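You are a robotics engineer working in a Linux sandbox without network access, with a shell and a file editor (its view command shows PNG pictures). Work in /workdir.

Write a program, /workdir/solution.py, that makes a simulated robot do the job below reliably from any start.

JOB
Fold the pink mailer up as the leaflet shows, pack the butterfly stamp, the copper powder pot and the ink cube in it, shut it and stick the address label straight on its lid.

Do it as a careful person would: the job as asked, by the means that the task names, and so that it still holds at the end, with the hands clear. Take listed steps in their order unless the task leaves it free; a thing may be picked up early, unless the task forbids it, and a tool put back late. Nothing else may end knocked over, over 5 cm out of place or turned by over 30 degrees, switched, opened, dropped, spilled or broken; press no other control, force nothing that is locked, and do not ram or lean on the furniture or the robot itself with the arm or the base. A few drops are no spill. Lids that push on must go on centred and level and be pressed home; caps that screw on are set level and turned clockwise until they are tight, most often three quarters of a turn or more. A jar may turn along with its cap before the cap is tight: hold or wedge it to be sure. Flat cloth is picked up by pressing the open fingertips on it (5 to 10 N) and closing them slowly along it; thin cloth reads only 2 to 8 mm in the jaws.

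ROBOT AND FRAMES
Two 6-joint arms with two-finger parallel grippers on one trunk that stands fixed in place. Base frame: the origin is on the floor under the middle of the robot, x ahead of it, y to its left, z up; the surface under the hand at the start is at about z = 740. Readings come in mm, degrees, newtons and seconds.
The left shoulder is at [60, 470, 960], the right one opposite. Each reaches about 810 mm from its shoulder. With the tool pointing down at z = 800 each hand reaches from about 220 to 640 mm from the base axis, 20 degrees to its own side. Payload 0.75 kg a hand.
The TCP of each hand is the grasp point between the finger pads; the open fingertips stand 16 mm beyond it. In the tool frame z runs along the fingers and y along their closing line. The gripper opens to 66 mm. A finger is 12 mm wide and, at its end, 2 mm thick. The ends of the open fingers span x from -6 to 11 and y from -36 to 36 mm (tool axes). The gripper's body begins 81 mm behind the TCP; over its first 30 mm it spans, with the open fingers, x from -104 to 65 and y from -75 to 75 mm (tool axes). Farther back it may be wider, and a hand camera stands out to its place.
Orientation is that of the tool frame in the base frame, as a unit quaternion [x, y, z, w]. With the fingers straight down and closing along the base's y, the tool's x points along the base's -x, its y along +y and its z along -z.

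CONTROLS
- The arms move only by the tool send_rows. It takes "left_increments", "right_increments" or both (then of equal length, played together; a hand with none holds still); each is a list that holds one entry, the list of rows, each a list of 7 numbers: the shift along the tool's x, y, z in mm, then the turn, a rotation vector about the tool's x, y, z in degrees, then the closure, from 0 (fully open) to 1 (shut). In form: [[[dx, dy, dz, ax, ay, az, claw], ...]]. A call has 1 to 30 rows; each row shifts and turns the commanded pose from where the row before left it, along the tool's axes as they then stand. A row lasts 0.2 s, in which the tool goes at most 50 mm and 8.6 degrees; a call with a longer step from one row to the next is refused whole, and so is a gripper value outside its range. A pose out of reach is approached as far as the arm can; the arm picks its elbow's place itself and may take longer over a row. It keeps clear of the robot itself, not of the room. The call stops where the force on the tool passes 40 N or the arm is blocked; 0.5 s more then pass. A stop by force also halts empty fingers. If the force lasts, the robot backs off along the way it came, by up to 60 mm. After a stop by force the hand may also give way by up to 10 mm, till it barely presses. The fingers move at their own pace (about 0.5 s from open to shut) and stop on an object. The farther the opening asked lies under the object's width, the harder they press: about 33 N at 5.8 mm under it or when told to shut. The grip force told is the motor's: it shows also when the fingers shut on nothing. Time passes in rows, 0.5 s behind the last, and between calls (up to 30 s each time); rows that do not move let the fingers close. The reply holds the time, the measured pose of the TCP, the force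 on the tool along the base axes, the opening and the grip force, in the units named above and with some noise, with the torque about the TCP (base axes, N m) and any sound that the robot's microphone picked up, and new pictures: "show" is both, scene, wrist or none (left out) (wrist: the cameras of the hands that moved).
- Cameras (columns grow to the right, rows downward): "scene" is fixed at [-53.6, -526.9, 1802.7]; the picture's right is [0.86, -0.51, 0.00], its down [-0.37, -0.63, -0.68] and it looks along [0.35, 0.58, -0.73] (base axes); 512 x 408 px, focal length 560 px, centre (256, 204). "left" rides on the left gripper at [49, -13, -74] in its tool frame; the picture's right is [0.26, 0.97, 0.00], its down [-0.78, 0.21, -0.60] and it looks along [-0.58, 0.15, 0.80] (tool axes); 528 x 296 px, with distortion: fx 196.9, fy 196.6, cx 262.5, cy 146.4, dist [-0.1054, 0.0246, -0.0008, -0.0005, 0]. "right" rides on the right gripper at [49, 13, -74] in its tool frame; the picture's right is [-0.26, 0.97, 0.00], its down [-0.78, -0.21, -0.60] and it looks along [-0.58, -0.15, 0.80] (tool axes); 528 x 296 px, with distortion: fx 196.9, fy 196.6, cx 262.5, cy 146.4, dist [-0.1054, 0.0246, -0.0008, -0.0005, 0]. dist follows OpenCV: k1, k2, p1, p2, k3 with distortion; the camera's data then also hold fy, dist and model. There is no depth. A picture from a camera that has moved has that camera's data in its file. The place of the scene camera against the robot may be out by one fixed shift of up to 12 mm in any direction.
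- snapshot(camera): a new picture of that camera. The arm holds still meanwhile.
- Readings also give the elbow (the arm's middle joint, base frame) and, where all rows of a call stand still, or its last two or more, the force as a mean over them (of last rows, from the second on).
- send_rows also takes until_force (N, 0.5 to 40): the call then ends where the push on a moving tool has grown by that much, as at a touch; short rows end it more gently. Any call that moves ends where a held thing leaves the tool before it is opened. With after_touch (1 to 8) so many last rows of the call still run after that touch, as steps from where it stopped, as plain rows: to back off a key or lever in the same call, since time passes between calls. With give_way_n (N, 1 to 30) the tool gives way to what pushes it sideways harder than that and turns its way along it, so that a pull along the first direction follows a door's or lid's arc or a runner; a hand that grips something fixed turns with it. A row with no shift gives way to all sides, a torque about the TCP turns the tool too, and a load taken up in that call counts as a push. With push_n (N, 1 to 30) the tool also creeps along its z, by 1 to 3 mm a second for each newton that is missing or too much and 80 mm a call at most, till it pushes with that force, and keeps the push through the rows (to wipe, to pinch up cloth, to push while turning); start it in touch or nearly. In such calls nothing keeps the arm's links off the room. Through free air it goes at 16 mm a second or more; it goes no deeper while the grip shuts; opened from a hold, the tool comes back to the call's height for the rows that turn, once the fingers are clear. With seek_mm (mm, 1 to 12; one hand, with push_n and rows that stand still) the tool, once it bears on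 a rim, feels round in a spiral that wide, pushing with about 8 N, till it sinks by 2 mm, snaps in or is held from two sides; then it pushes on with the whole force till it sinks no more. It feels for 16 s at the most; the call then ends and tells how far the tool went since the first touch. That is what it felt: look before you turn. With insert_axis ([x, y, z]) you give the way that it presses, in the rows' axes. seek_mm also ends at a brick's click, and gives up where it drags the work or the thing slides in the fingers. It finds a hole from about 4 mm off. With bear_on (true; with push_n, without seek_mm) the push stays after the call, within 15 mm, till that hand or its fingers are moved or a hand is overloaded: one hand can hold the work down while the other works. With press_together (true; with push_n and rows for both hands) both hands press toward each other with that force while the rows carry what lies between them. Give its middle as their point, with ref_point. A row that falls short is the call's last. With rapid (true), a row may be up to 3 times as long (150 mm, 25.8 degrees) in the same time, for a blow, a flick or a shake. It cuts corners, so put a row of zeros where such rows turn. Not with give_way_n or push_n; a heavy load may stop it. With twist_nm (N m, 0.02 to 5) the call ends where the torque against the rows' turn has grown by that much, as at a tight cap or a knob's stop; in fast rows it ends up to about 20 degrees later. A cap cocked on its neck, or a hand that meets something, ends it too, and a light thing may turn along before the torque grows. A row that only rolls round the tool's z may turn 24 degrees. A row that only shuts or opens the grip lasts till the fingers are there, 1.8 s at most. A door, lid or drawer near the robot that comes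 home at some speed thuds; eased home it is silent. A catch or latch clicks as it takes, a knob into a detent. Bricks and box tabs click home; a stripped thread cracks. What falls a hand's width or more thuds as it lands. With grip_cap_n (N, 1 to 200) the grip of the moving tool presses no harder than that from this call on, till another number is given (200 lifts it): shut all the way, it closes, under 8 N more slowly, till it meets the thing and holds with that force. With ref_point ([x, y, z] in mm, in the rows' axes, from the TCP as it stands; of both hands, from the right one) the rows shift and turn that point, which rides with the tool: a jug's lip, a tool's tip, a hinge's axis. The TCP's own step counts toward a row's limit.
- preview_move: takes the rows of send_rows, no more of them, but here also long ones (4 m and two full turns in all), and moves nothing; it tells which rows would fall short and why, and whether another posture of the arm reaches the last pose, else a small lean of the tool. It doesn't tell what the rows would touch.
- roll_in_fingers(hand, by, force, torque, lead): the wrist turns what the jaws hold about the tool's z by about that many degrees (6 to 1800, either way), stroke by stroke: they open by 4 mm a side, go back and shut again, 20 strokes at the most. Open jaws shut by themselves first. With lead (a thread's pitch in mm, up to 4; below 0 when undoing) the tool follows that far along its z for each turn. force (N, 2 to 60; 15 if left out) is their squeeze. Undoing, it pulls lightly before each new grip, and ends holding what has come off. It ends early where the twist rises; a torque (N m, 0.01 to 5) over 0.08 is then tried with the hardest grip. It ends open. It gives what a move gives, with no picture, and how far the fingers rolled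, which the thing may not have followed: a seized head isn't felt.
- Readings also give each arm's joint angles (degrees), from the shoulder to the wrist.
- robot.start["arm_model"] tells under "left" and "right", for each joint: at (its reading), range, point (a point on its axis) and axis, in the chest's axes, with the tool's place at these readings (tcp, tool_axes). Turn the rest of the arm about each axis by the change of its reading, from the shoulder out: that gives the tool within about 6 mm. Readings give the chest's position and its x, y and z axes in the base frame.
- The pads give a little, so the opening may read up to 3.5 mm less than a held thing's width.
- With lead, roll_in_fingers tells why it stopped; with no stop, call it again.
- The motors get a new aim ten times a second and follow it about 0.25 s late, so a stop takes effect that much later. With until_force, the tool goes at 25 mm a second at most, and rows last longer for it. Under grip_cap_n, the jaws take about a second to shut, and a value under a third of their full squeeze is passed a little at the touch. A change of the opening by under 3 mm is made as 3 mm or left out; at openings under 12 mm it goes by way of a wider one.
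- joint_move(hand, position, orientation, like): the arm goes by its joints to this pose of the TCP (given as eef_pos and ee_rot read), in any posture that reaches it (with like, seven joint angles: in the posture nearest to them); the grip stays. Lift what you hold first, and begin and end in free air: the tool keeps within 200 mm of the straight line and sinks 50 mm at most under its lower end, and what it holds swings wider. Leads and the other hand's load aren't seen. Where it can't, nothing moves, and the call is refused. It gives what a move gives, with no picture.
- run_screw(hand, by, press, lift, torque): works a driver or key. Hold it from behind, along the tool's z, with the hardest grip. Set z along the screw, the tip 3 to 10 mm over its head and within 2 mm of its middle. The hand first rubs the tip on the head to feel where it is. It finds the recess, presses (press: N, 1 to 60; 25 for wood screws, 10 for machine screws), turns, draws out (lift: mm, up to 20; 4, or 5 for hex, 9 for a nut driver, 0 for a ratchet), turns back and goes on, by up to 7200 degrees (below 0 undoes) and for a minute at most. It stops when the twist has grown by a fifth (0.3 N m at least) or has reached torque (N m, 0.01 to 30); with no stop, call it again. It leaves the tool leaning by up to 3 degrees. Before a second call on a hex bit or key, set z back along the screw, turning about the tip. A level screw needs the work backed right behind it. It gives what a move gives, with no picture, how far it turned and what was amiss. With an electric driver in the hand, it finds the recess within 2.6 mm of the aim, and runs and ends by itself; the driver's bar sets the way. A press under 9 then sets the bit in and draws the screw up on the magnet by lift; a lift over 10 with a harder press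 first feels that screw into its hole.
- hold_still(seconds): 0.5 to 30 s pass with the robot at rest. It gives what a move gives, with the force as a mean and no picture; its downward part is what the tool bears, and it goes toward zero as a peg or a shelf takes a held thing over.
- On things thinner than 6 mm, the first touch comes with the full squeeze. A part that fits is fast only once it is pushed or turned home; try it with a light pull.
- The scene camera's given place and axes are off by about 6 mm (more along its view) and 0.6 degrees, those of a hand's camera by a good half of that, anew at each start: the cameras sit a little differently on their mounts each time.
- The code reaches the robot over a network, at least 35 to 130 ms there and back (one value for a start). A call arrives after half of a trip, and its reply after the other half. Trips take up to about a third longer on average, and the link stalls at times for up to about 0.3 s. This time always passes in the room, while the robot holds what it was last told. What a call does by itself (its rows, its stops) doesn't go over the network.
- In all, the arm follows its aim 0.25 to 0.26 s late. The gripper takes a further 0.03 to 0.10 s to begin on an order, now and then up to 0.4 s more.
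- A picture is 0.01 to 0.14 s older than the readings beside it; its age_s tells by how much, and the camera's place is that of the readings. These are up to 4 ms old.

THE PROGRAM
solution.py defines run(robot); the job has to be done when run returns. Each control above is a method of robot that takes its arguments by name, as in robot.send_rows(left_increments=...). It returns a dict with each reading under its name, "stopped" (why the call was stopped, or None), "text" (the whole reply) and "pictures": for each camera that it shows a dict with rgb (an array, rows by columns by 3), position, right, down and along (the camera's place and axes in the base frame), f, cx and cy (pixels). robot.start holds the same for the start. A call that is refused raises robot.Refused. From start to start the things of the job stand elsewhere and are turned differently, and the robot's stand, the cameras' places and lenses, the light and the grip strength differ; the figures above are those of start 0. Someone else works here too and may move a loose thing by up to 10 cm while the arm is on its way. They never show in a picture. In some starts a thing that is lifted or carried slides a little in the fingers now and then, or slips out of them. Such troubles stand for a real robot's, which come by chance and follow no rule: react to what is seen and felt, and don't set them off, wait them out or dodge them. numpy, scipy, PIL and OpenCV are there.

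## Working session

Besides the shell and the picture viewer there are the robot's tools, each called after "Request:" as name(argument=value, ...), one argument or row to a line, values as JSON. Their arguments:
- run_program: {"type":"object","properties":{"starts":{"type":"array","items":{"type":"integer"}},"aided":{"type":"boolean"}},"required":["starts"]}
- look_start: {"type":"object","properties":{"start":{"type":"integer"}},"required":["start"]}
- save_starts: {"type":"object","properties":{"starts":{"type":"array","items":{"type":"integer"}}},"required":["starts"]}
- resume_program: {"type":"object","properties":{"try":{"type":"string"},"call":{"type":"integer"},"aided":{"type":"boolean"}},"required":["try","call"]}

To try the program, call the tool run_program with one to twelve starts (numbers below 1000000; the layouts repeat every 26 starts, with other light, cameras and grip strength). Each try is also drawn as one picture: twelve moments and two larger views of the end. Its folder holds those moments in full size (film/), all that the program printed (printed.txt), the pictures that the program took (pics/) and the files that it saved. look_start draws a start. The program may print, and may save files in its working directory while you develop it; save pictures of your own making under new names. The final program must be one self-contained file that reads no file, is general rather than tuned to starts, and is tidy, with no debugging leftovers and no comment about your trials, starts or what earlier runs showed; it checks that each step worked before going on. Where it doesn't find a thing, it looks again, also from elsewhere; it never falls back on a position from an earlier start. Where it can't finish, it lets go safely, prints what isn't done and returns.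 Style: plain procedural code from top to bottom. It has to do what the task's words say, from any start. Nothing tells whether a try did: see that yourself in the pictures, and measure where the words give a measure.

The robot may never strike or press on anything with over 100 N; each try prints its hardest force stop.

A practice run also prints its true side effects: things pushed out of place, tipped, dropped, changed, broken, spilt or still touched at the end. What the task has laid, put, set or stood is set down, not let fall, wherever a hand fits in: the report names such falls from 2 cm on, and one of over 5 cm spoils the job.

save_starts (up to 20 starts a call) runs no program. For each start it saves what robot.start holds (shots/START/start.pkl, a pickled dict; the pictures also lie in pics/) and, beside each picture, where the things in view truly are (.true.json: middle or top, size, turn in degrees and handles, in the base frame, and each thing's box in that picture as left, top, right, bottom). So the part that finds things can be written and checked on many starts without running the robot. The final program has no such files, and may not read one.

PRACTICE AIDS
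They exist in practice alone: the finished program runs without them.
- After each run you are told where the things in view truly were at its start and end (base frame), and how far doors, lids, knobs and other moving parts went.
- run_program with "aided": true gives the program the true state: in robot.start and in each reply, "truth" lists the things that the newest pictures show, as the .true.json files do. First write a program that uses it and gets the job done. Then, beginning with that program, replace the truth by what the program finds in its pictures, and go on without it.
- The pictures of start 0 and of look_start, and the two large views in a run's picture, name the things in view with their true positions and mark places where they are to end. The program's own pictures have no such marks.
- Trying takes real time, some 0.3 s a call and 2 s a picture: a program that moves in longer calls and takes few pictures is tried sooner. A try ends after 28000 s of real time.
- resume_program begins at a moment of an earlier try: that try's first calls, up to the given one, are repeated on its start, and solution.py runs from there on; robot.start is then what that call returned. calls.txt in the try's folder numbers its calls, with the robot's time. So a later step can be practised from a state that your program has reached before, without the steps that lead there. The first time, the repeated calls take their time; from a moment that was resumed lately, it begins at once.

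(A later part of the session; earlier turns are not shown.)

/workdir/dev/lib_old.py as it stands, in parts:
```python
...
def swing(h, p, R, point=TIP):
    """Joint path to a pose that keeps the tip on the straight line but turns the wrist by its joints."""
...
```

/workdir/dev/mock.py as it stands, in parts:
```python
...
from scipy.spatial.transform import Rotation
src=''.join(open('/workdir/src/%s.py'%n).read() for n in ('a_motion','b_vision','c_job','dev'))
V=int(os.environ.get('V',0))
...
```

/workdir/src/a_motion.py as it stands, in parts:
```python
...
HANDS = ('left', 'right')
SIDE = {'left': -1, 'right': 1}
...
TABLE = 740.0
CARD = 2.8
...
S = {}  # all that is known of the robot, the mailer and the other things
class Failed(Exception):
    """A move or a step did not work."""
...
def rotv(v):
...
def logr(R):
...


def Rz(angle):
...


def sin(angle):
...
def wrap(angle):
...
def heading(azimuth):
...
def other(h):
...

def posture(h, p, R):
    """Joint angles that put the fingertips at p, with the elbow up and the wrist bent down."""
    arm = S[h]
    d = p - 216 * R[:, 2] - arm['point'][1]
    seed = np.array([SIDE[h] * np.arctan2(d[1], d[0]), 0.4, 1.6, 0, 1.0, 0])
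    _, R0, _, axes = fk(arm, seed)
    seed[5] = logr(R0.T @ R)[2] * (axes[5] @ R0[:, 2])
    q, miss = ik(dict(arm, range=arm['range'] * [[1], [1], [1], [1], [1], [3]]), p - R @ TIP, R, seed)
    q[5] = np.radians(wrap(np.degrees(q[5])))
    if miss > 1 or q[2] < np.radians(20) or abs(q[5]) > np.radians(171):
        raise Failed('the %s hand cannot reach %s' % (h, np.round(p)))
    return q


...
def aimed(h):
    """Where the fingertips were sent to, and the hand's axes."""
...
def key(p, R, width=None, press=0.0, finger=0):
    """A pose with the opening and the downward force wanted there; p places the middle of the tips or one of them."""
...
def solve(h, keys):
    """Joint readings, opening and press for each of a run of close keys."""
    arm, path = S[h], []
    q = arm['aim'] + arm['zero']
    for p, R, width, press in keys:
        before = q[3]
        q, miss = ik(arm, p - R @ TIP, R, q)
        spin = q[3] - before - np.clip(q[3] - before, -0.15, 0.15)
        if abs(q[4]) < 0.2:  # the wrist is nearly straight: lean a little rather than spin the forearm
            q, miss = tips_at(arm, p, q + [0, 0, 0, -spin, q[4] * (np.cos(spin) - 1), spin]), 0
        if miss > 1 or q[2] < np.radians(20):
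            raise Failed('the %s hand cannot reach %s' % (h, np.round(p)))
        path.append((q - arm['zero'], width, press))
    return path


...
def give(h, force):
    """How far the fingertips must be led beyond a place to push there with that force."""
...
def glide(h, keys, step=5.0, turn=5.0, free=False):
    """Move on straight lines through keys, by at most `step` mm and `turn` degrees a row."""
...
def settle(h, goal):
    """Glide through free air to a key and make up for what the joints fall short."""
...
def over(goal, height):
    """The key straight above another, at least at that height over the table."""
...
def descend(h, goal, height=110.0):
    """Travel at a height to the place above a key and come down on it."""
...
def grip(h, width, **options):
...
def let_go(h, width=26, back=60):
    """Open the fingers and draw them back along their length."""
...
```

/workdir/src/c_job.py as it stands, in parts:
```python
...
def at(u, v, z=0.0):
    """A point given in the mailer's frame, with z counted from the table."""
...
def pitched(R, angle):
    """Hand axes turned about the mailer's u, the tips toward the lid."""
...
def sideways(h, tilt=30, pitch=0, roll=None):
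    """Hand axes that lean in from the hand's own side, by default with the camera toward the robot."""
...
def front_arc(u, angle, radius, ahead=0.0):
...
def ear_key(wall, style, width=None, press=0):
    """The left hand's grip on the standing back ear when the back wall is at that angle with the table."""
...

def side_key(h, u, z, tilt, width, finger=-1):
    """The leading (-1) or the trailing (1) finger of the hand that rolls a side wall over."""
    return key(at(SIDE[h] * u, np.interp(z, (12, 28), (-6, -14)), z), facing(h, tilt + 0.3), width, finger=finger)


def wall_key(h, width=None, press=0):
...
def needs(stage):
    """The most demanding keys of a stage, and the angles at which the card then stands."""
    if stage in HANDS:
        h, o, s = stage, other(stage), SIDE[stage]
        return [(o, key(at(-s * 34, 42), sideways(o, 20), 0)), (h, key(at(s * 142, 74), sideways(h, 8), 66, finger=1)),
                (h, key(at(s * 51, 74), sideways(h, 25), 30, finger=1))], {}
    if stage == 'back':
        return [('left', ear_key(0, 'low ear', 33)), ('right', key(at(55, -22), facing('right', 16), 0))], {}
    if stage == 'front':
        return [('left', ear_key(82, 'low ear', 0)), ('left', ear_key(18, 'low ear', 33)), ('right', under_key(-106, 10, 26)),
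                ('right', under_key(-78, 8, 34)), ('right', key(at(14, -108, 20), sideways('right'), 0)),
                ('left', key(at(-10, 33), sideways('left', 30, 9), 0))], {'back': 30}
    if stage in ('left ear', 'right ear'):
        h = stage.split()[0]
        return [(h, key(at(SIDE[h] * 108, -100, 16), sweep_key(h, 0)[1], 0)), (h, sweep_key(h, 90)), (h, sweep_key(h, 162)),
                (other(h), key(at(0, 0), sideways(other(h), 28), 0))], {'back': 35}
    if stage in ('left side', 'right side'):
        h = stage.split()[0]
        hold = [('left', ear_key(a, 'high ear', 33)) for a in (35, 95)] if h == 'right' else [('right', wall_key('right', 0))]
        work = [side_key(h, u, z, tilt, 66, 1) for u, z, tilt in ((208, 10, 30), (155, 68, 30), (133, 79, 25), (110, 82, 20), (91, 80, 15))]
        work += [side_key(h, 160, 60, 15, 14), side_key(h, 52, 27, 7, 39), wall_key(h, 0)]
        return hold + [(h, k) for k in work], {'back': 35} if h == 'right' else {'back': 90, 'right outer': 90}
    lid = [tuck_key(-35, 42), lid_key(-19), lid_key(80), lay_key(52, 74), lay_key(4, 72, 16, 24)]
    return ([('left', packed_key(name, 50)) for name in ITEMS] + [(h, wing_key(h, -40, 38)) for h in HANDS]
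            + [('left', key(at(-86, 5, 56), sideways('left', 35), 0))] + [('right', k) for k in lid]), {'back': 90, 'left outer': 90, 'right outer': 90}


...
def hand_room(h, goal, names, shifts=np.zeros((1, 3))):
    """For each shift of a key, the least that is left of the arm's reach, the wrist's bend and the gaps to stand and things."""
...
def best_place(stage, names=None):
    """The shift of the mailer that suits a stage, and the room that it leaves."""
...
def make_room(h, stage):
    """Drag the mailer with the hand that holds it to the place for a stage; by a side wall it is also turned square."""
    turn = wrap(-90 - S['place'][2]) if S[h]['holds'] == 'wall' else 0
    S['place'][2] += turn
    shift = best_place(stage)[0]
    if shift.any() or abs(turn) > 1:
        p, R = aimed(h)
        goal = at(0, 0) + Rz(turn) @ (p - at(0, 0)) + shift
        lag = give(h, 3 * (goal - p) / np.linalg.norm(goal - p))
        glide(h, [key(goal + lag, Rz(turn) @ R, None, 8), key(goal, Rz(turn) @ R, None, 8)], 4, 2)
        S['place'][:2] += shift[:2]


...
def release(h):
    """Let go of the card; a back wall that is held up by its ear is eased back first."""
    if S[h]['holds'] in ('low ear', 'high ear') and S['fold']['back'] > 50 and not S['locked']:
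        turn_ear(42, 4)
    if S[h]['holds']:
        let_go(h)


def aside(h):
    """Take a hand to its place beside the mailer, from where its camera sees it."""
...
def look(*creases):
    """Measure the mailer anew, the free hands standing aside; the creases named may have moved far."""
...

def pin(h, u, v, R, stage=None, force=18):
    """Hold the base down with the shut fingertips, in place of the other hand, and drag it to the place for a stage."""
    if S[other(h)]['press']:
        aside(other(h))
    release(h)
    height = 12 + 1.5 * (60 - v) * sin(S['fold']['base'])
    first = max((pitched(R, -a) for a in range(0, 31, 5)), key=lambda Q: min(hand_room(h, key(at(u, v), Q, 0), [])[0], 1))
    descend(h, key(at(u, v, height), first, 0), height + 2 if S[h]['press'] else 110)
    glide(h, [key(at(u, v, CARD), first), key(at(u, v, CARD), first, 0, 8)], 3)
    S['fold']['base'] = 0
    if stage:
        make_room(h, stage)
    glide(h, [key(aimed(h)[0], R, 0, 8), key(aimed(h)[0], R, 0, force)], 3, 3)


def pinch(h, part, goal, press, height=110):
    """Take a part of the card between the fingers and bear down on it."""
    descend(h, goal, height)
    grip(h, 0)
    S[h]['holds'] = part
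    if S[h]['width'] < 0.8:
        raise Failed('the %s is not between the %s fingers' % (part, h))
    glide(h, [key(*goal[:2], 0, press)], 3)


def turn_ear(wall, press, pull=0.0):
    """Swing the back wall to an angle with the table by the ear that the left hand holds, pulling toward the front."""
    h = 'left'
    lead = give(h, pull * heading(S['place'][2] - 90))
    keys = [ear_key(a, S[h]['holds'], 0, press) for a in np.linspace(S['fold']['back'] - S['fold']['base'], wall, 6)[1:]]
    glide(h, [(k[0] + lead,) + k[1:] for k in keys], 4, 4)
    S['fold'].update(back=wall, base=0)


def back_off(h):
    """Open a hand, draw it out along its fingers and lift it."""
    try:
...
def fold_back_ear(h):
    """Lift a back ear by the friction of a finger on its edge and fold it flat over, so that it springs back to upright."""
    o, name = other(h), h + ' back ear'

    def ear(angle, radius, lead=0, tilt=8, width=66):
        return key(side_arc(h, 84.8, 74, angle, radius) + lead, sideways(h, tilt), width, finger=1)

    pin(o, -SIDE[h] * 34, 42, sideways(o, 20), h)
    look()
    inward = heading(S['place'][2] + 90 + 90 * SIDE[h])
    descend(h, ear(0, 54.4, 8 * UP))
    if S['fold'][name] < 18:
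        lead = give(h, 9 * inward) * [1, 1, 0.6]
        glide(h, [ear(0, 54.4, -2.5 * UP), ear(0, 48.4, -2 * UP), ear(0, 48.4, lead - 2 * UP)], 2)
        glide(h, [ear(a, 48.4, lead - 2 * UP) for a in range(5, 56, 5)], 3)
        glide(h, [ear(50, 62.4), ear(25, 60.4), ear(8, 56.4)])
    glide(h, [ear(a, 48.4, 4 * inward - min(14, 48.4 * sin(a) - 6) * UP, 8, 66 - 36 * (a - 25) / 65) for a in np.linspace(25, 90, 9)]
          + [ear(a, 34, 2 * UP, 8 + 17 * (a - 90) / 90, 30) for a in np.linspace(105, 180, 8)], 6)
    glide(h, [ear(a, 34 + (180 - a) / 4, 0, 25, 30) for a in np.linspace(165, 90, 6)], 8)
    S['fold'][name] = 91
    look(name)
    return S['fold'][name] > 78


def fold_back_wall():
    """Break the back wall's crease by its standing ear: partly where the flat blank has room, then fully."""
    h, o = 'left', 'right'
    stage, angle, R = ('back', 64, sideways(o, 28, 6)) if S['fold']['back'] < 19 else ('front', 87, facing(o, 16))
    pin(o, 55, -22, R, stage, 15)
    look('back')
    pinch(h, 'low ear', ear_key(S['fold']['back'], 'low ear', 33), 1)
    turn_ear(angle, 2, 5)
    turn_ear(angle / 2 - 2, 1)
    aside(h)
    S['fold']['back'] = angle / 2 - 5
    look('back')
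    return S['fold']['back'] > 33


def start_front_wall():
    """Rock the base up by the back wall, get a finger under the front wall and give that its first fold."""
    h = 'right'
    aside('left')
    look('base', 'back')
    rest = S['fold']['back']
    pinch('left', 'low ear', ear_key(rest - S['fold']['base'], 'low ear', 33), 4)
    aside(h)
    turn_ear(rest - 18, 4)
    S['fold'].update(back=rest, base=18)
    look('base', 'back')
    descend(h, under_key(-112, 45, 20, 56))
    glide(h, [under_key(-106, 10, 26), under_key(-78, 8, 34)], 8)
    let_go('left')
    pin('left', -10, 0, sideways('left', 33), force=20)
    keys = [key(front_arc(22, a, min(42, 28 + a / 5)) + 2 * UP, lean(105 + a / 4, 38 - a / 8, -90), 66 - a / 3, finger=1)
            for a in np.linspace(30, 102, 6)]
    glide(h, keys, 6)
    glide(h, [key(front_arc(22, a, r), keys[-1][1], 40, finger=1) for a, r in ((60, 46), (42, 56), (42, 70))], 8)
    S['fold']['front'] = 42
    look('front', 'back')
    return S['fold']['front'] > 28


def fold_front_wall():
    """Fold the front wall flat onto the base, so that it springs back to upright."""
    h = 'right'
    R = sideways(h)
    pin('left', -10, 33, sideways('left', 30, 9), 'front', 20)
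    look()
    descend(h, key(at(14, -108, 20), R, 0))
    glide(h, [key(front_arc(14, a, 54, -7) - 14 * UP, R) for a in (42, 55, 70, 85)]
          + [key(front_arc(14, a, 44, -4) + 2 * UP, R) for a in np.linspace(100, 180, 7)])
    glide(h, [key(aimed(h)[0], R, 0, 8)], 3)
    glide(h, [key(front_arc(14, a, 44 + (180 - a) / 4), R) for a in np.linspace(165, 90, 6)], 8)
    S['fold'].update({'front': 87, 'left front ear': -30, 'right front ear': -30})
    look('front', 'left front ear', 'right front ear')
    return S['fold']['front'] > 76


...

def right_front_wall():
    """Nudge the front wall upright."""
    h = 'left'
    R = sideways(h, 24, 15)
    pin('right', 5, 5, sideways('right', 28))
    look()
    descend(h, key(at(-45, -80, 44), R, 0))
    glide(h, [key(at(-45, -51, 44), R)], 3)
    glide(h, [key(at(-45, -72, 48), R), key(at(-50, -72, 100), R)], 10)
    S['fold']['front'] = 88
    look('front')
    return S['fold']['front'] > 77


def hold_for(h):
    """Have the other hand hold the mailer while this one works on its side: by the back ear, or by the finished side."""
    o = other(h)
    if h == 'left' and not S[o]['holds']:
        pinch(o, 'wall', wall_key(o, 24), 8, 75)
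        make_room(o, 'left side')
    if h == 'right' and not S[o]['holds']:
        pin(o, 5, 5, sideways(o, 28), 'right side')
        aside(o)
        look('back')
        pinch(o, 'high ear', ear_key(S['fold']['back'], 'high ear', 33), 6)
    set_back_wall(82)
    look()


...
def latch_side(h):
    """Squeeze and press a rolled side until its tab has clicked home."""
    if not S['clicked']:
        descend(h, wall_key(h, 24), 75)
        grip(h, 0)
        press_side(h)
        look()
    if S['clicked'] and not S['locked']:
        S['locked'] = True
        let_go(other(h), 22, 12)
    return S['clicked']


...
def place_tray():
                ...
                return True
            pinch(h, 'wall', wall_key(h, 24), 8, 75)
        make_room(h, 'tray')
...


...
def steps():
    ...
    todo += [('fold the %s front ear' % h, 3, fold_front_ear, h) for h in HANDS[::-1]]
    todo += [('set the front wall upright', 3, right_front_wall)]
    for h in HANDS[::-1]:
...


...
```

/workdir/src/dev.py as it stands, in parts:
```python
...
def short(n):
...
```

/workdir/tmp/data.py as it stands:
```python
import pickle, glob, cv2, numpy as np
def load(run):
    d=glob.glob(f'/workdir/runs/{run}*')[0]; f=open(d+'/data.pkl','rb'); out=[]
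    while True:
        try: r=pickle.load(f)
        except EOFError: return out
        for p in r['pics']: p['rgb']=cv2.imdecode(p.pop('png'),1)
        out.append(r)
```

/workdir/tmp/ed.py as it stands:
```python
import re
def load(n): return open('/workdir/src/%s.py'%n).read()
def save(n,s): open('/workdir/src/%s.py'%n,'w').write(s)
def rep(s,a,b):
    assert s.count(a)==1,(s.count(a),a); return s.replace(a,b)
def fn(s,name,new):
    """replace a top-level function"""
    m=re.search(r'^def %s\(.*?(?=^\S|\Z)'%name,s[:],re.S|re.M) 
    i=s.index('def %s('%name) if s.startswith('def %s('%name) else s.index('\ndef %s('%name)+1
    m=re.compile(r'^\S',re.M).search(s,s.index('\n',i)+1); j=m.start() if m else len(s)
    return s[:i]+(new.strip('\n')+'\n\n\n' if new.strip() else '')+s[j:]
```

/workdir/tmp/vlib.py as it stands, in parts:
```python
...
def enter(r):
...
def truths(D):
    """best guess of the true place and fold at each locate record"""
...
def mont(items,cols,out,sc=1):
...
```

```bash
cd /workdir && cp -r src tmp/src_066 && cat > tmp/e1.py <<'E'
from ed import *
a=load('a_motion')
a=rep(a,'''def posture(h, p, R):
    """Joint angles that put the fingertips at p, with the elbow up and the wrist bent down."""
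    arm = S[h]
''','''def stretched(h, p, R):
    """Hand axes leaned by up to a few degrees more where the arm would otherwise be too short."""
    d = p - 216 * R[:, 2] - S[h]['point'][1]
    axis = np.cross(R[:, 2], d / np.linalg.norm(d))
    return rotv(axis * np.clip(np.linalg.norm(d) - 590, 0, 20) / 216 / max(axis @ axis, 0.3)) @ R


def posture(h, p, R):
    """Joint angles that put the fingertips at p, with the elbow up and the wrist bent down."""
    arm, R = S[h], stretched(h, p, R)
''')
a=rep(a,'''        before = q[3]
        q, miss''','''        before, R = q[3], stretched(h, p, R)
        q, miss''')
save('a_motion',a)
c=load('c_job')
c=fn(c,'pin','''
def pin(h, u, v, R, stage=None, force=18):
    """Hold the base down with the shut fingertips, in place of the other hand, and drag it to the place for a stage."""
    if S[other(h)]['press']:
        aside(other(h))
    release(h)
    for drag in (9, 13, 15):
        height = 12 + 1.5 * (60 - v) * sin(S['fold']['base'])
        first = max((pitched(R, -a) for a in range(0, 31, 5)), key=lambda Q: min(hand_room(h, key(at(u, v), Q, 0), [])[0], 1))
        descend(h, key(at(u, v, height), first, 0), height + 2 if S[h]['press'] else 110)
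        glide(h, [key(at(u, v, CARD), first), key(at(u, v, CARD), first, 0, drag)], 3)
        S['fold']['base'] = 0
        if stage:
            make_room(h, stage)
        glide(h, [key(aimed(h)[0], R, 0, drag), key(aimed(h)[0], R, 0, force)], 3, 3)
        if not stage:
            return
        look()
        if np.linalg.norm((aimed(h)[0] - at(u, v))[:2]) < 14:
            return
    raise Failed('the mailer does not follow the fingers')
''')
c=rep(c,'''        glide(h, [key(goal + lag, Rz(turn) @ R, None, 8), key(goal, Rz(turn) @ R, None, 8)], 4, 2)''',
'''        glide(h, [key(q, Rz(turn) @ R, None, S[h]['press']) for q in (goal + lag, goal)], 4, 2)''')
c=rep(c,'''by a side wall it is also turned square''','''by a wall it is also turned square''')
c=fn(c,'pinch','''
def pinch(h, part, goal, press, height=110):
    """Take a part of the card between the fingers and bear down on it."""
    descend(h, over(goal, goal[0][2] - TABLE + 42), height)
    settle(h, goal)
    grip(h, 0)
    S[h]['holds'] = part
    if S[h]['width'] < 0.8:
        raise Failed('the %s is not between the %s fingers' % (part, h))
    glide(h, [key(*goal[:2], 0, press)], 3)


def take_ear(style, press):
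    """Take the left back ear, and note the hinge about which it will swing."""
    wall = S['fold']['back'] - S['fold']['base']
    S['ear'] = dict(wall=wall, hinge=at(0, 51.5, 1.4), axis=heading(S['place'][2]), key=ear_key(wall, style, 33))
    pinch('left', style, S['ear']['key'], press)
''')
c=fn(c,'turn_ear','''
def turn_ear(wall, press, pull=0.0):
    """Swing the back wall to an angle with the table by the ear that the left hand holds, pulling toward the front."""
    h, ear = 'left', S['ear']
    (p, R), hinge = ear['key'][:2], ear['hinge']
    now = ear['wall'] + np.degrees(logr(aimed(h)[1] @ R.T) @ ear['axis'])
    lead = give(h, pull * heading(S['place'][2] - 90))
    turns = [rotv(np.radians(a - ear['wall']) * ear['axis']) for a in np.linspace(now, wall, 6)[1:]]
    glide(h, [key(hinge + Q @ (p - hinge) + lead, Q @ R, 0, press) for Q in turns], 4, 4)
    S['fold'].update(back=wall, base=0)
''')
c=rep(c,'''    pin(o, -SIDE[h] * 34, 42, sideways(o, 20), h)
    look()
''','''    pin(o, -SIDE[h] * 34, 42, sideways(o, 20), h)
''')
c=rep(c,'''    look('back')
    pinch(h, 'low ear', ear_key(S['fold']['back'], 'low ear', 33), 1)
''','''    take_ear('low ear', 1)
''')
c=rep(c,'''    pinch('left', 'low ear', ear_key(rest - S['fold']['base'], 'low ear', 33), 4)
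''','''    take_ear('low ear', 4)
''')
c=rep(c,'''    pin('left', -10, 33, sideways('left', 30, 9), 'front', 20)
    look()
''','''    pin('left', -10, 33, sideways('left', 30, 9), 'front', 20)
''')
c=fn(c,'right_front_wall','''
def square_up():
    """By the front wall, stand that upright and slide the mailer square to the place for its right side."""
    h = 'left'
    aside('right')
    aside(h)
    look('front', 'base')
    pinch(h, 'wall', front_key(S['fold']['front'] - S['fold']['base'], 36), 8, 75)
    glide(h, [front_key(a, 0, 9) for a in np.linspace(S['fold']['front'], 92, 4)], 3, 3)
    make_room(h, 'right side')
    glide(h, [key(aimed(h)[0], front_key(95)[1], 0, 11)], 3, 2)
    S['fold'].update(front=88, base=0)
    aside(h)
    look('front', 'back')
    return S['fold']['front'] > 77 and abs(wrap(S['place'][2] + 90)) < 4 and np.linalg.norm(best_place('right side')[0]) < 20
''')
c=rep(c,"('set the front wall upright', 3, right_front_wall)","('set the mailer square', 4, square_up)")
c=rep(c,'''def side_key(h,''','''def front_key(angle, width=None, press=0):
    """The left hand's grip on the front wall."""
    return key(front_arc(-28, angle, 30), sideways('left', 25, 90 - angle, 0), width, press)


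def side_key(h,''')
c=rep(c,'''        pinch(o, 'wall', wall_key(o, 24), 8, 75)
        make_room(o, 'left side')''','''        pinch(o, 'wall', wall_key(o, 36), 8, 75)
        make_room(o, 'left side')''')
c=rep(c,'''        pin(o, 5, 5, sideways(o, 28), 'right side')
        aside(o)
        look('back')
        pinch(o, 'high ear', ear_key(S['fold']['back'], 'high ear', 33), 6)
''','''        take_ear('high ear', 6)
''')
c=rep(c,'''descend(h, wall_key(h, 24), 75)''','''descend(h, wall_key(h, 36), 75)''')
c=rep(c,'''pinch(h, 'wall', wall_key(h, 24), 8, 75)''','''pinch(h, 'wall', wall_key(h, 36), 8, 75)''')
c=rep(c,'''        let_go(other(h), 22, 12)
''','''        let_go(other(h), 22, 12)
        aside(other(h))
''')
c=rep(c,'''for a in (35, 95)] if h == 'right' else''','''for a in (35, 95)] + [('left', front_key(90, 36))] if h == 'right' else''')
save('c_job',c)
E
cd tmp && python3 e1.py && cd .. && ./mk.sh && grep -n "hold = " -A1 src/c_job.py && cat dev/mock.py | head -120
```

```text
150:        hold = [('left', ear_key(a, 'high ear', 33)) for a in (35, 95)] + [('left', front_key(90, 36))] if h == 'right' else [('right', wall_key('right', 0))]
151-        work = [side_key(h, u, z, tilt, 66, 1) for u, z, tilt in ((208, 10, 30), (155, 68, 30), (133, 79, 25), (110, 82, 20), (91, 80, 15))]
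"""Kinematic stand-in: python3 dev/mock.py START...; checks reach and clearances only."""
import sys, pickle, json, glob, numpy as np, os, cv2
from scipy.spatial.transform import Rotation
src=''.join(open('/workdir/src/%s.py'%n).read() for n in ('a_motion','b_vision','c_job','dev'))
V=int(os.environ.get('V',0))
def one(sn):
    start=pickle.load(open(f'/workdir/shots/{sn}/start.pkl','rb'))
    T={}
    for f in glob.glob(f'/workdir/shots/{sn}/pics/*.true.json'):
        for t in json.load(open(f))['things']: T[t['name']]=t
    start['truth']=list(T.values())
    G={'__name__':'sol'}; exec(compile(src,'solution.py','exec'),G); S=G['S']
    GRID={}
    for n,(_,_,_,o) in G['PANELS'].items():
        o=np.array(o,np.float32); g=[(u,v,0) for u in np.arange(o[:,0].min(),o[:,0].max(),9) for v in np.arange(o[:,1].min(),o[:,1].max(),9) if cv2.pointPolygonTest(o,(float(u),float(v)),False)>0]
        GRID[n]=np.array(g+[(*p,0) for p in G['edge_points'](np.vstack([o,o[:1]]),6)[0]])
    out=[]; seenbad={}
    class R:
        Refused=RuntimeError
        def __init__(s): s.start=start; s.r=dict(start,text='t: 0 click'); s.n=0; s.pics=0
        def send_rows(s,**k):
            s.n+=1; r=dict(s.r)
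            for h in ('left','right'):
                rows=k.get(h+'_increments')
                if not rows: continue
                assert len(rows[0])<=30
                for w in rows[0]: assert np.linalg.norm(w[:3])<=50 and np.linalg.norm(w[3:6])<=8.6 and 0<=w[6]<=1
                arm=S[h]; q=arm['aim']; p,Rm=G['fk'](arm,q)[:2]
                r[h+'_eef_pos']=list(p); r[h+'_ee_rot']=list(Rotation.from_matrix(Rm).as_quat()); r[h+'_joint angles']=list(np.insert(np.degrees(q),2,0))
                by=G['callers'](); w=66*(1-rows[0][-1][6]); n=len(rows[0])
                if w<0.1 and ('pinch' in by or 'fold_wing' in by or 0<s.r[h+'_gripper_width']==2.5): w=2.5
                if w<0.1 and ('roll_side' in by or 'latch' in by): w=8.4
                if w<0.1 and ('pick_up' in by and by.startswith('grip') or S['carrying'] and h=='left'): w=40
                r[h+'_gripper_width']=w
            r['t']+=0.2*n+0.5; s.r=r; return r
        def snapshot(s,camera): s.pics+=1; return dict(s.r,pictures=start['pictures'])
    play=G['play']
    def checked(paths,free=False,**kw):
        for h,path in paths.items():
            o=G['other'](h); worst={}
            po,Ro=G['fk'](S[o],S[o]['aim'])[:2]; Bo=G['hand_balls'](o,S[o]['opening']); Po=po+Bo[:,:3]@Ro.T
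            frames=G['panel_frames'](S['fold'],S['place']) if 'place' in S and V>1 else {}; keep=[2,3]+list(range(6,18))
            by=G['callers']().replace('checked<','')
            last=S[h]['aim']
            for i,(q,w,_) in enumerate(path):
                if len(paths)>1: po,Ro=G['fk'](S[o],paths[o][i][0])[:2]; Po=po+Bo[:,:3]@Ro.T
                p,Rm=G['fk'](S[h],q)[:2]
                B=G['hand_balls'](h,w); P=p+B[:,:3]@Rm.T
                d={'stand':(np.hypot(np.maximum(P[:,0]-180,0),np.maximum(P[:,2]-833,0))-B[:,3]).min()-6,'table':(P[8:,2]-740-B[8:,3]).min(),
                   'jump':25-np.degrees(np.abs(q-last).max()),'q6':175-abs(np.degrees(q[5]))}
                last=q
                d['other']=(np.linalg.norm(P[:,None]-Po,axis=2)-B[:,3:]-Bo[:,3]).min()
                if 'far' in S: d['leaflet']=(S['far']+15-(P[:,0]+B[:,3]-0.6*(P[:,2]-740)))[np.abs(P[:,1]-T['pink mailer']['centre'][1])<230].min(initial=99)
                for n in S['seen']:
                    if not(('pack' in by or 'clear_space' in by) and n==cur[0] or 'label' in by and n=='address label'): d[n.split()[-1]]=(G['gap'](P,[n])-B[:,3]).min()
                for n,(Q,t) in frames.items():
                    if n!='base': d[n]=(np.linalg.norm((GRID[n]@Q.T+t)[:,None]-P[keep],axis=2)-B[keep,3]).min()+3
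                for k,v in d.items(): worst[k]=min(worst.get(k,99),v)
            if V and worst['jump']<3: print(by,np.degrees([S[h]['aim']]+[x[0] for x in path])[:,3:].round().tolist())
            for k,v in worst.items():
                if v<3 and not (k=='stamp' and v>-1):
                    kk=(by.split('<')[-1] if V else by.split('<')[-1].split(':')[0],h[0],k); seenbad[kk]=min(seenbad.get(kk,99),round(v))
        return play(paths,free,**kw)
    G['play']=checked
    cur=[None]; pick=G['pick_up']
    def pick_up(name):
        cur[0]=name
        if 'clear_space' in G['callers'](): out.append('MOVE '+name.split()[-1])
        return pick(name)
    G['pick_up']=pick_up
    mr=G['make_room']
    def make_room(h,stage):
        mr(h,stage); out.append('%s(%d,%d|%d)'%(G['short'](stage).replace('left','L').replace('right','R'),*S['place'][:2],G['best_place'](stage)[1]))
    G['make_room']=make_room
    att=G['attempt']
    def attempt(what,act,*a,tries):
        def named(*b): return act(*b)
        return att(what,act,*a,tries=tries)
    G['MOCK']=True
    def callers():
        f,names=sys._getframe(1),[]
        while f:
            names.append('%s:%d'%(f.f_code.co_name,f.f_lineno) if f.f_back and f.f_back.f_code.co_name=='counted' else f.f_code.co_name); f=f.f_back
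        return '<'.join(n for n in names[:names.index('counted')] if n not in ('take','play','send','g','checked','send_rows','<dictcomp>')) if 'counted' in names else ''
    G['callers']=callers
    rb=R(); G['print']=lambda *a: out.append('\n   !! '+' '.join(map(str,a))[:150]) if not a[0].startswith('ended') else None
    G['run'](rb)
    print('%2d'%sn,' '.join(out),'calls',rb.n,'t',round(rb.r['t']))
    if seenbad: print('     ',', '.join('%s %s %s %d'%(*k,v) for k,v in seenbad.items()))
os.chdir('/workdir/tmp')
for a in sys.argv[1:]: one(int(a))
```

```bash
cd /workdir && (timeout 500 python3 dev/mock.py 0 19 22 > tmp/mockA.txt 2>&1 & timeout 500 python3 dev/mock.py 5 17 14 > tmp/mockB.txt 2>&1; wait); cat tmp/mockA.txt tmp/mockB.txt | cut -c1-230
```

```text
 0 L(325,115|16) R(325,115|16) B(325,115|15) F(390,120|9) F(390,120|9) Rear(395,130|15) Lear(385,110|5) Rside(400,140|13) Lside(355,-15|11) tray(385,45|1) calls 402 t 1023
      fold_front_ear l jump -32, crease_side r other 0, crease_side l other 3, stick_label r q6 0, stick_label r stand 3
19 L(303,123|15) R(303,123|15) B(315,125|3) F(395,115|10) F(395,115|10) Rear(395,115|15) Lear(395,95|12) Rside(380,150|11) Lside(350,-20|12) tray(385,20|9) calls 405 t 1029
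      fold_front_ear l jump -13, crease_side r other 0, crease_side l other 3, stick_label r stand 3
22 L(320,50|14) R(320,50|14) B(320,50|10) F(395,50|14) F(395,50|14) Rear(395,50|15) Lear(395,50|15) Rside(425,125|10) Lside(380,-35|13) tray(400,5|16) calls 400 t 1016
      crease_side r other 0, crease_side l other 3
 5 L(385,15|14) R(385,15|14) B(365,35|6) F(395,25|14) F(395,25|14) Rear(395,25|14) Lear(395,25|14) Rside(395,25|11) Lside(405,-55|14) tray(405,5|14) calls 387 t 971
      crease_side r other 0, crease_side l other 3
17 L(385,75|13) R(380,70|15) B(380,70|12) F(395,70|14) F(395,70|14) Rear(395,70|15) Lear(395,70|15) Rside(410,125|13) Lside(375,-30|12) tray(400,5|16) calls 400 t 1020
      crease_side r other 0, crease_side l other 3
14 L(325,-15|22) R(325,-15|22) B(325,5|15) F(395,5|14) F(395,5|14) Rear(395,5|14) Lear(395,5|14) Rside(370,10|11) Lside(405,-55|14) tray(405,5|14) calls 397 t 1001
      crease_side r other 0, crease_side l other 3
```

```bash
cd /workdir/tmp && cat > v2.py <<'E'
from vlib import *
D=load_run(sys.argv[1]); TR=truths(D); items=[]
for i in [int(a) for a in sys.argv[2:]]:
    i=sorted(TR)[i]; r=D[i]; enter(r)
    for h,pic in zip(HANDS,r['pics']):
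        if not S[h]['press']: items.append(('%d %s %s'%(i,h,r['by'].split('<')[-1]),pic['rgb']))
mont(items,3,'m.png',0.8); print(len(TR))
E
python3 v2.py 066_start7 9 17 24 33 41 47 55 60
```

```text
Traceback (most recent call last):
  File "/workdir/tmp/v2.py", line 4, in <module>
    i=sorted(TR)[i]; r=D[i]; enter(r)
      ~~~~~~~~~~^^^
IndexError: list index out of range
```

View /workdir/tmp/m.png

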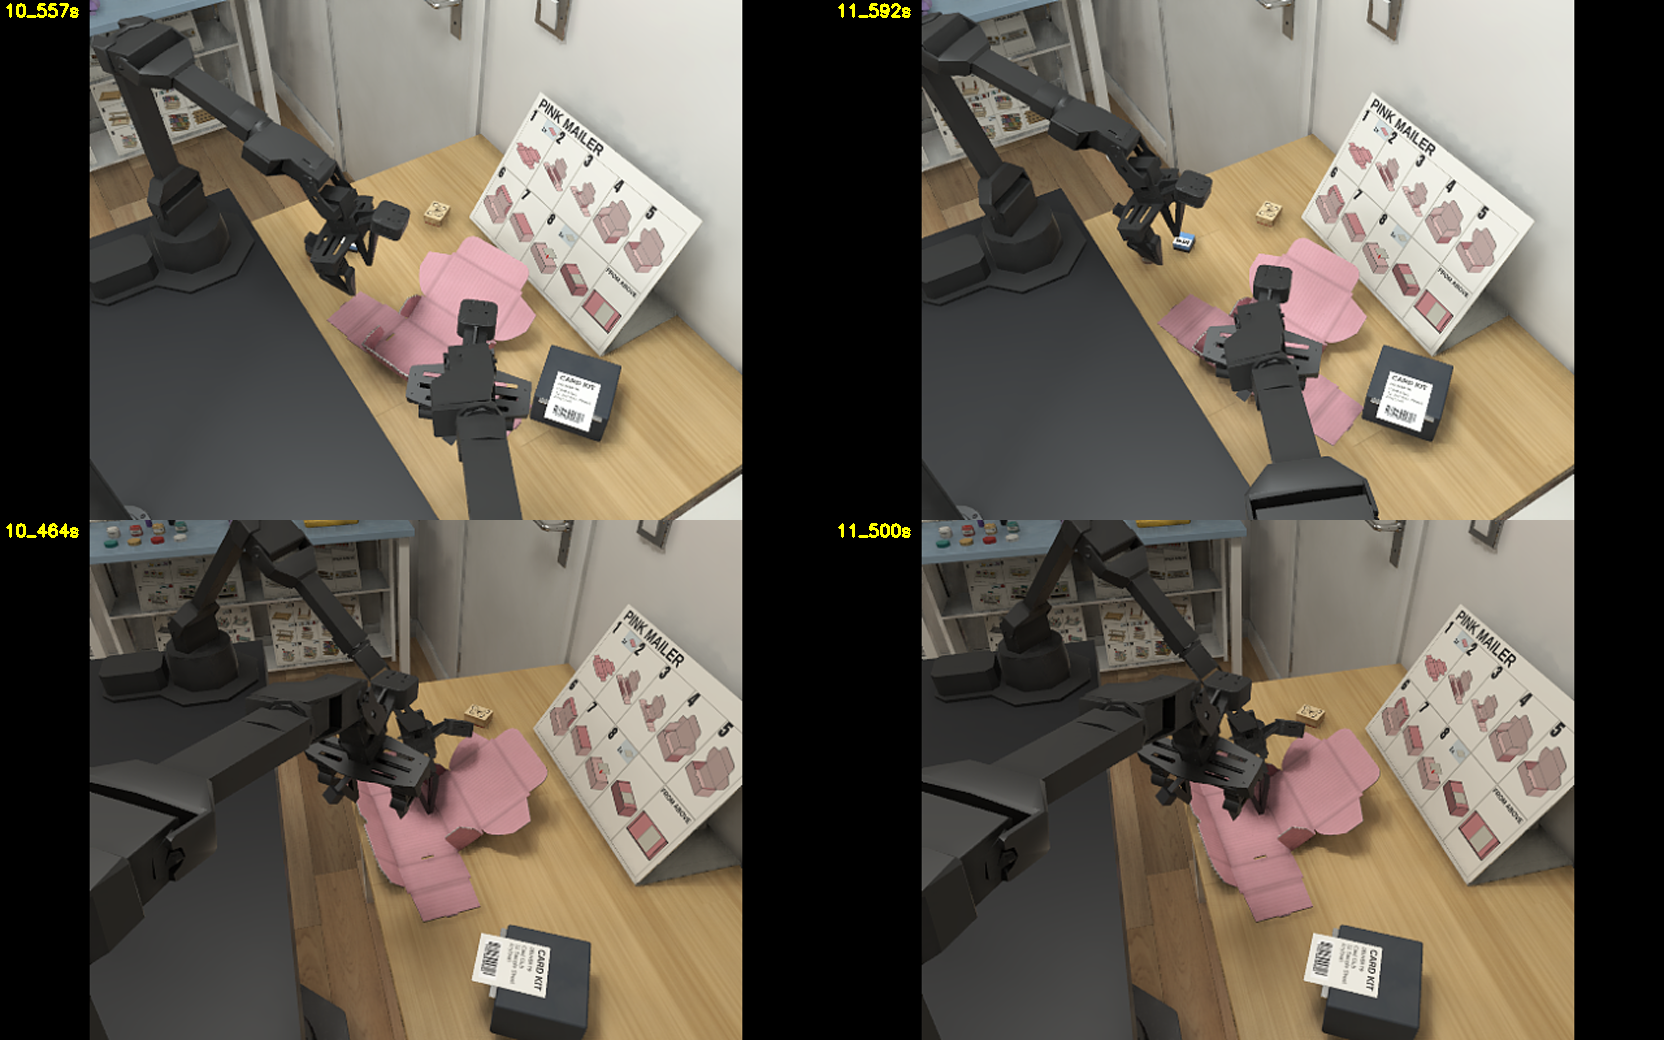

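```bash
cd /workdir/tmp && python3 v2.py 066_start7 12 19 25 29 31 36 44 48
```

```text
Traceback (most recent call last):
  File "/workdir/tmp/v2.py", line 4, in <module>
    i=sorted(TR)[i]; r=D[i]; enter(r)
      ~~~~~~~~~~^^^
IndexError: list index out of range
```

View /workdir/tmp/m.png

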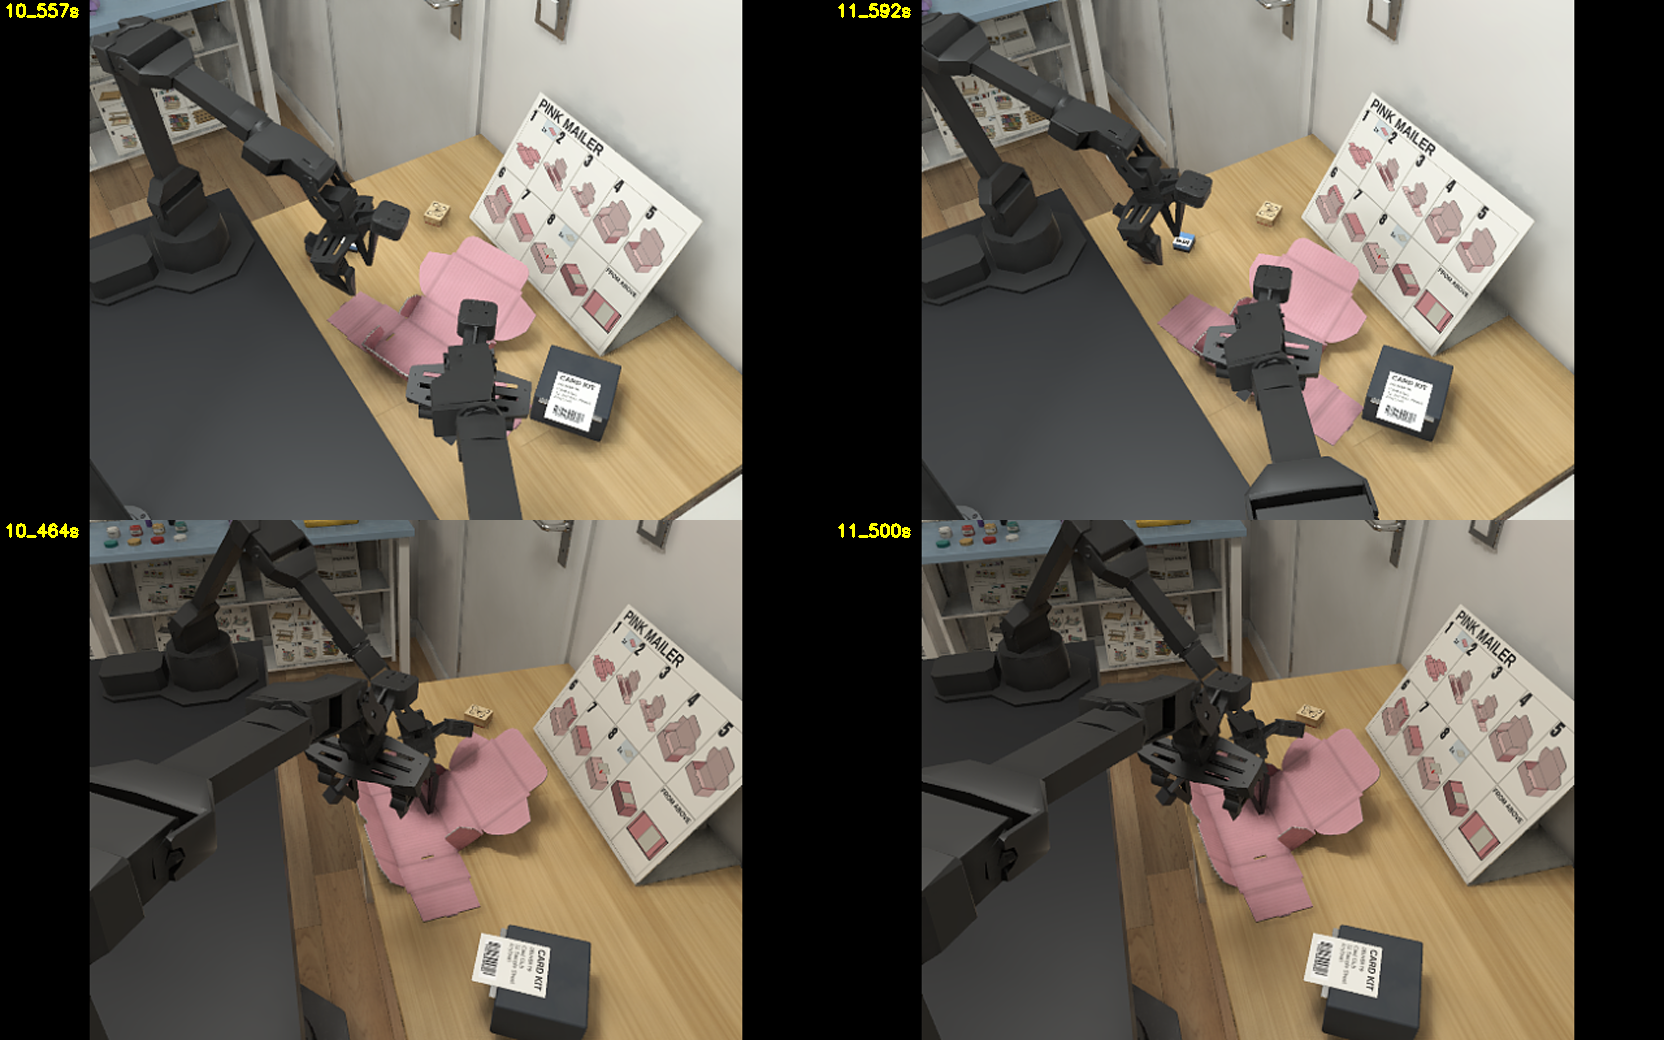

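```bash
cd /workdir/tmp && rm m.png; python3 v2.py 066_start7 12 19 24 28 31 35 -4 -1 && ls -la m.png
```

```text
48
-rw-r--r-- 1 agent agent 1496999 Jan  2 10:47 m.png
```

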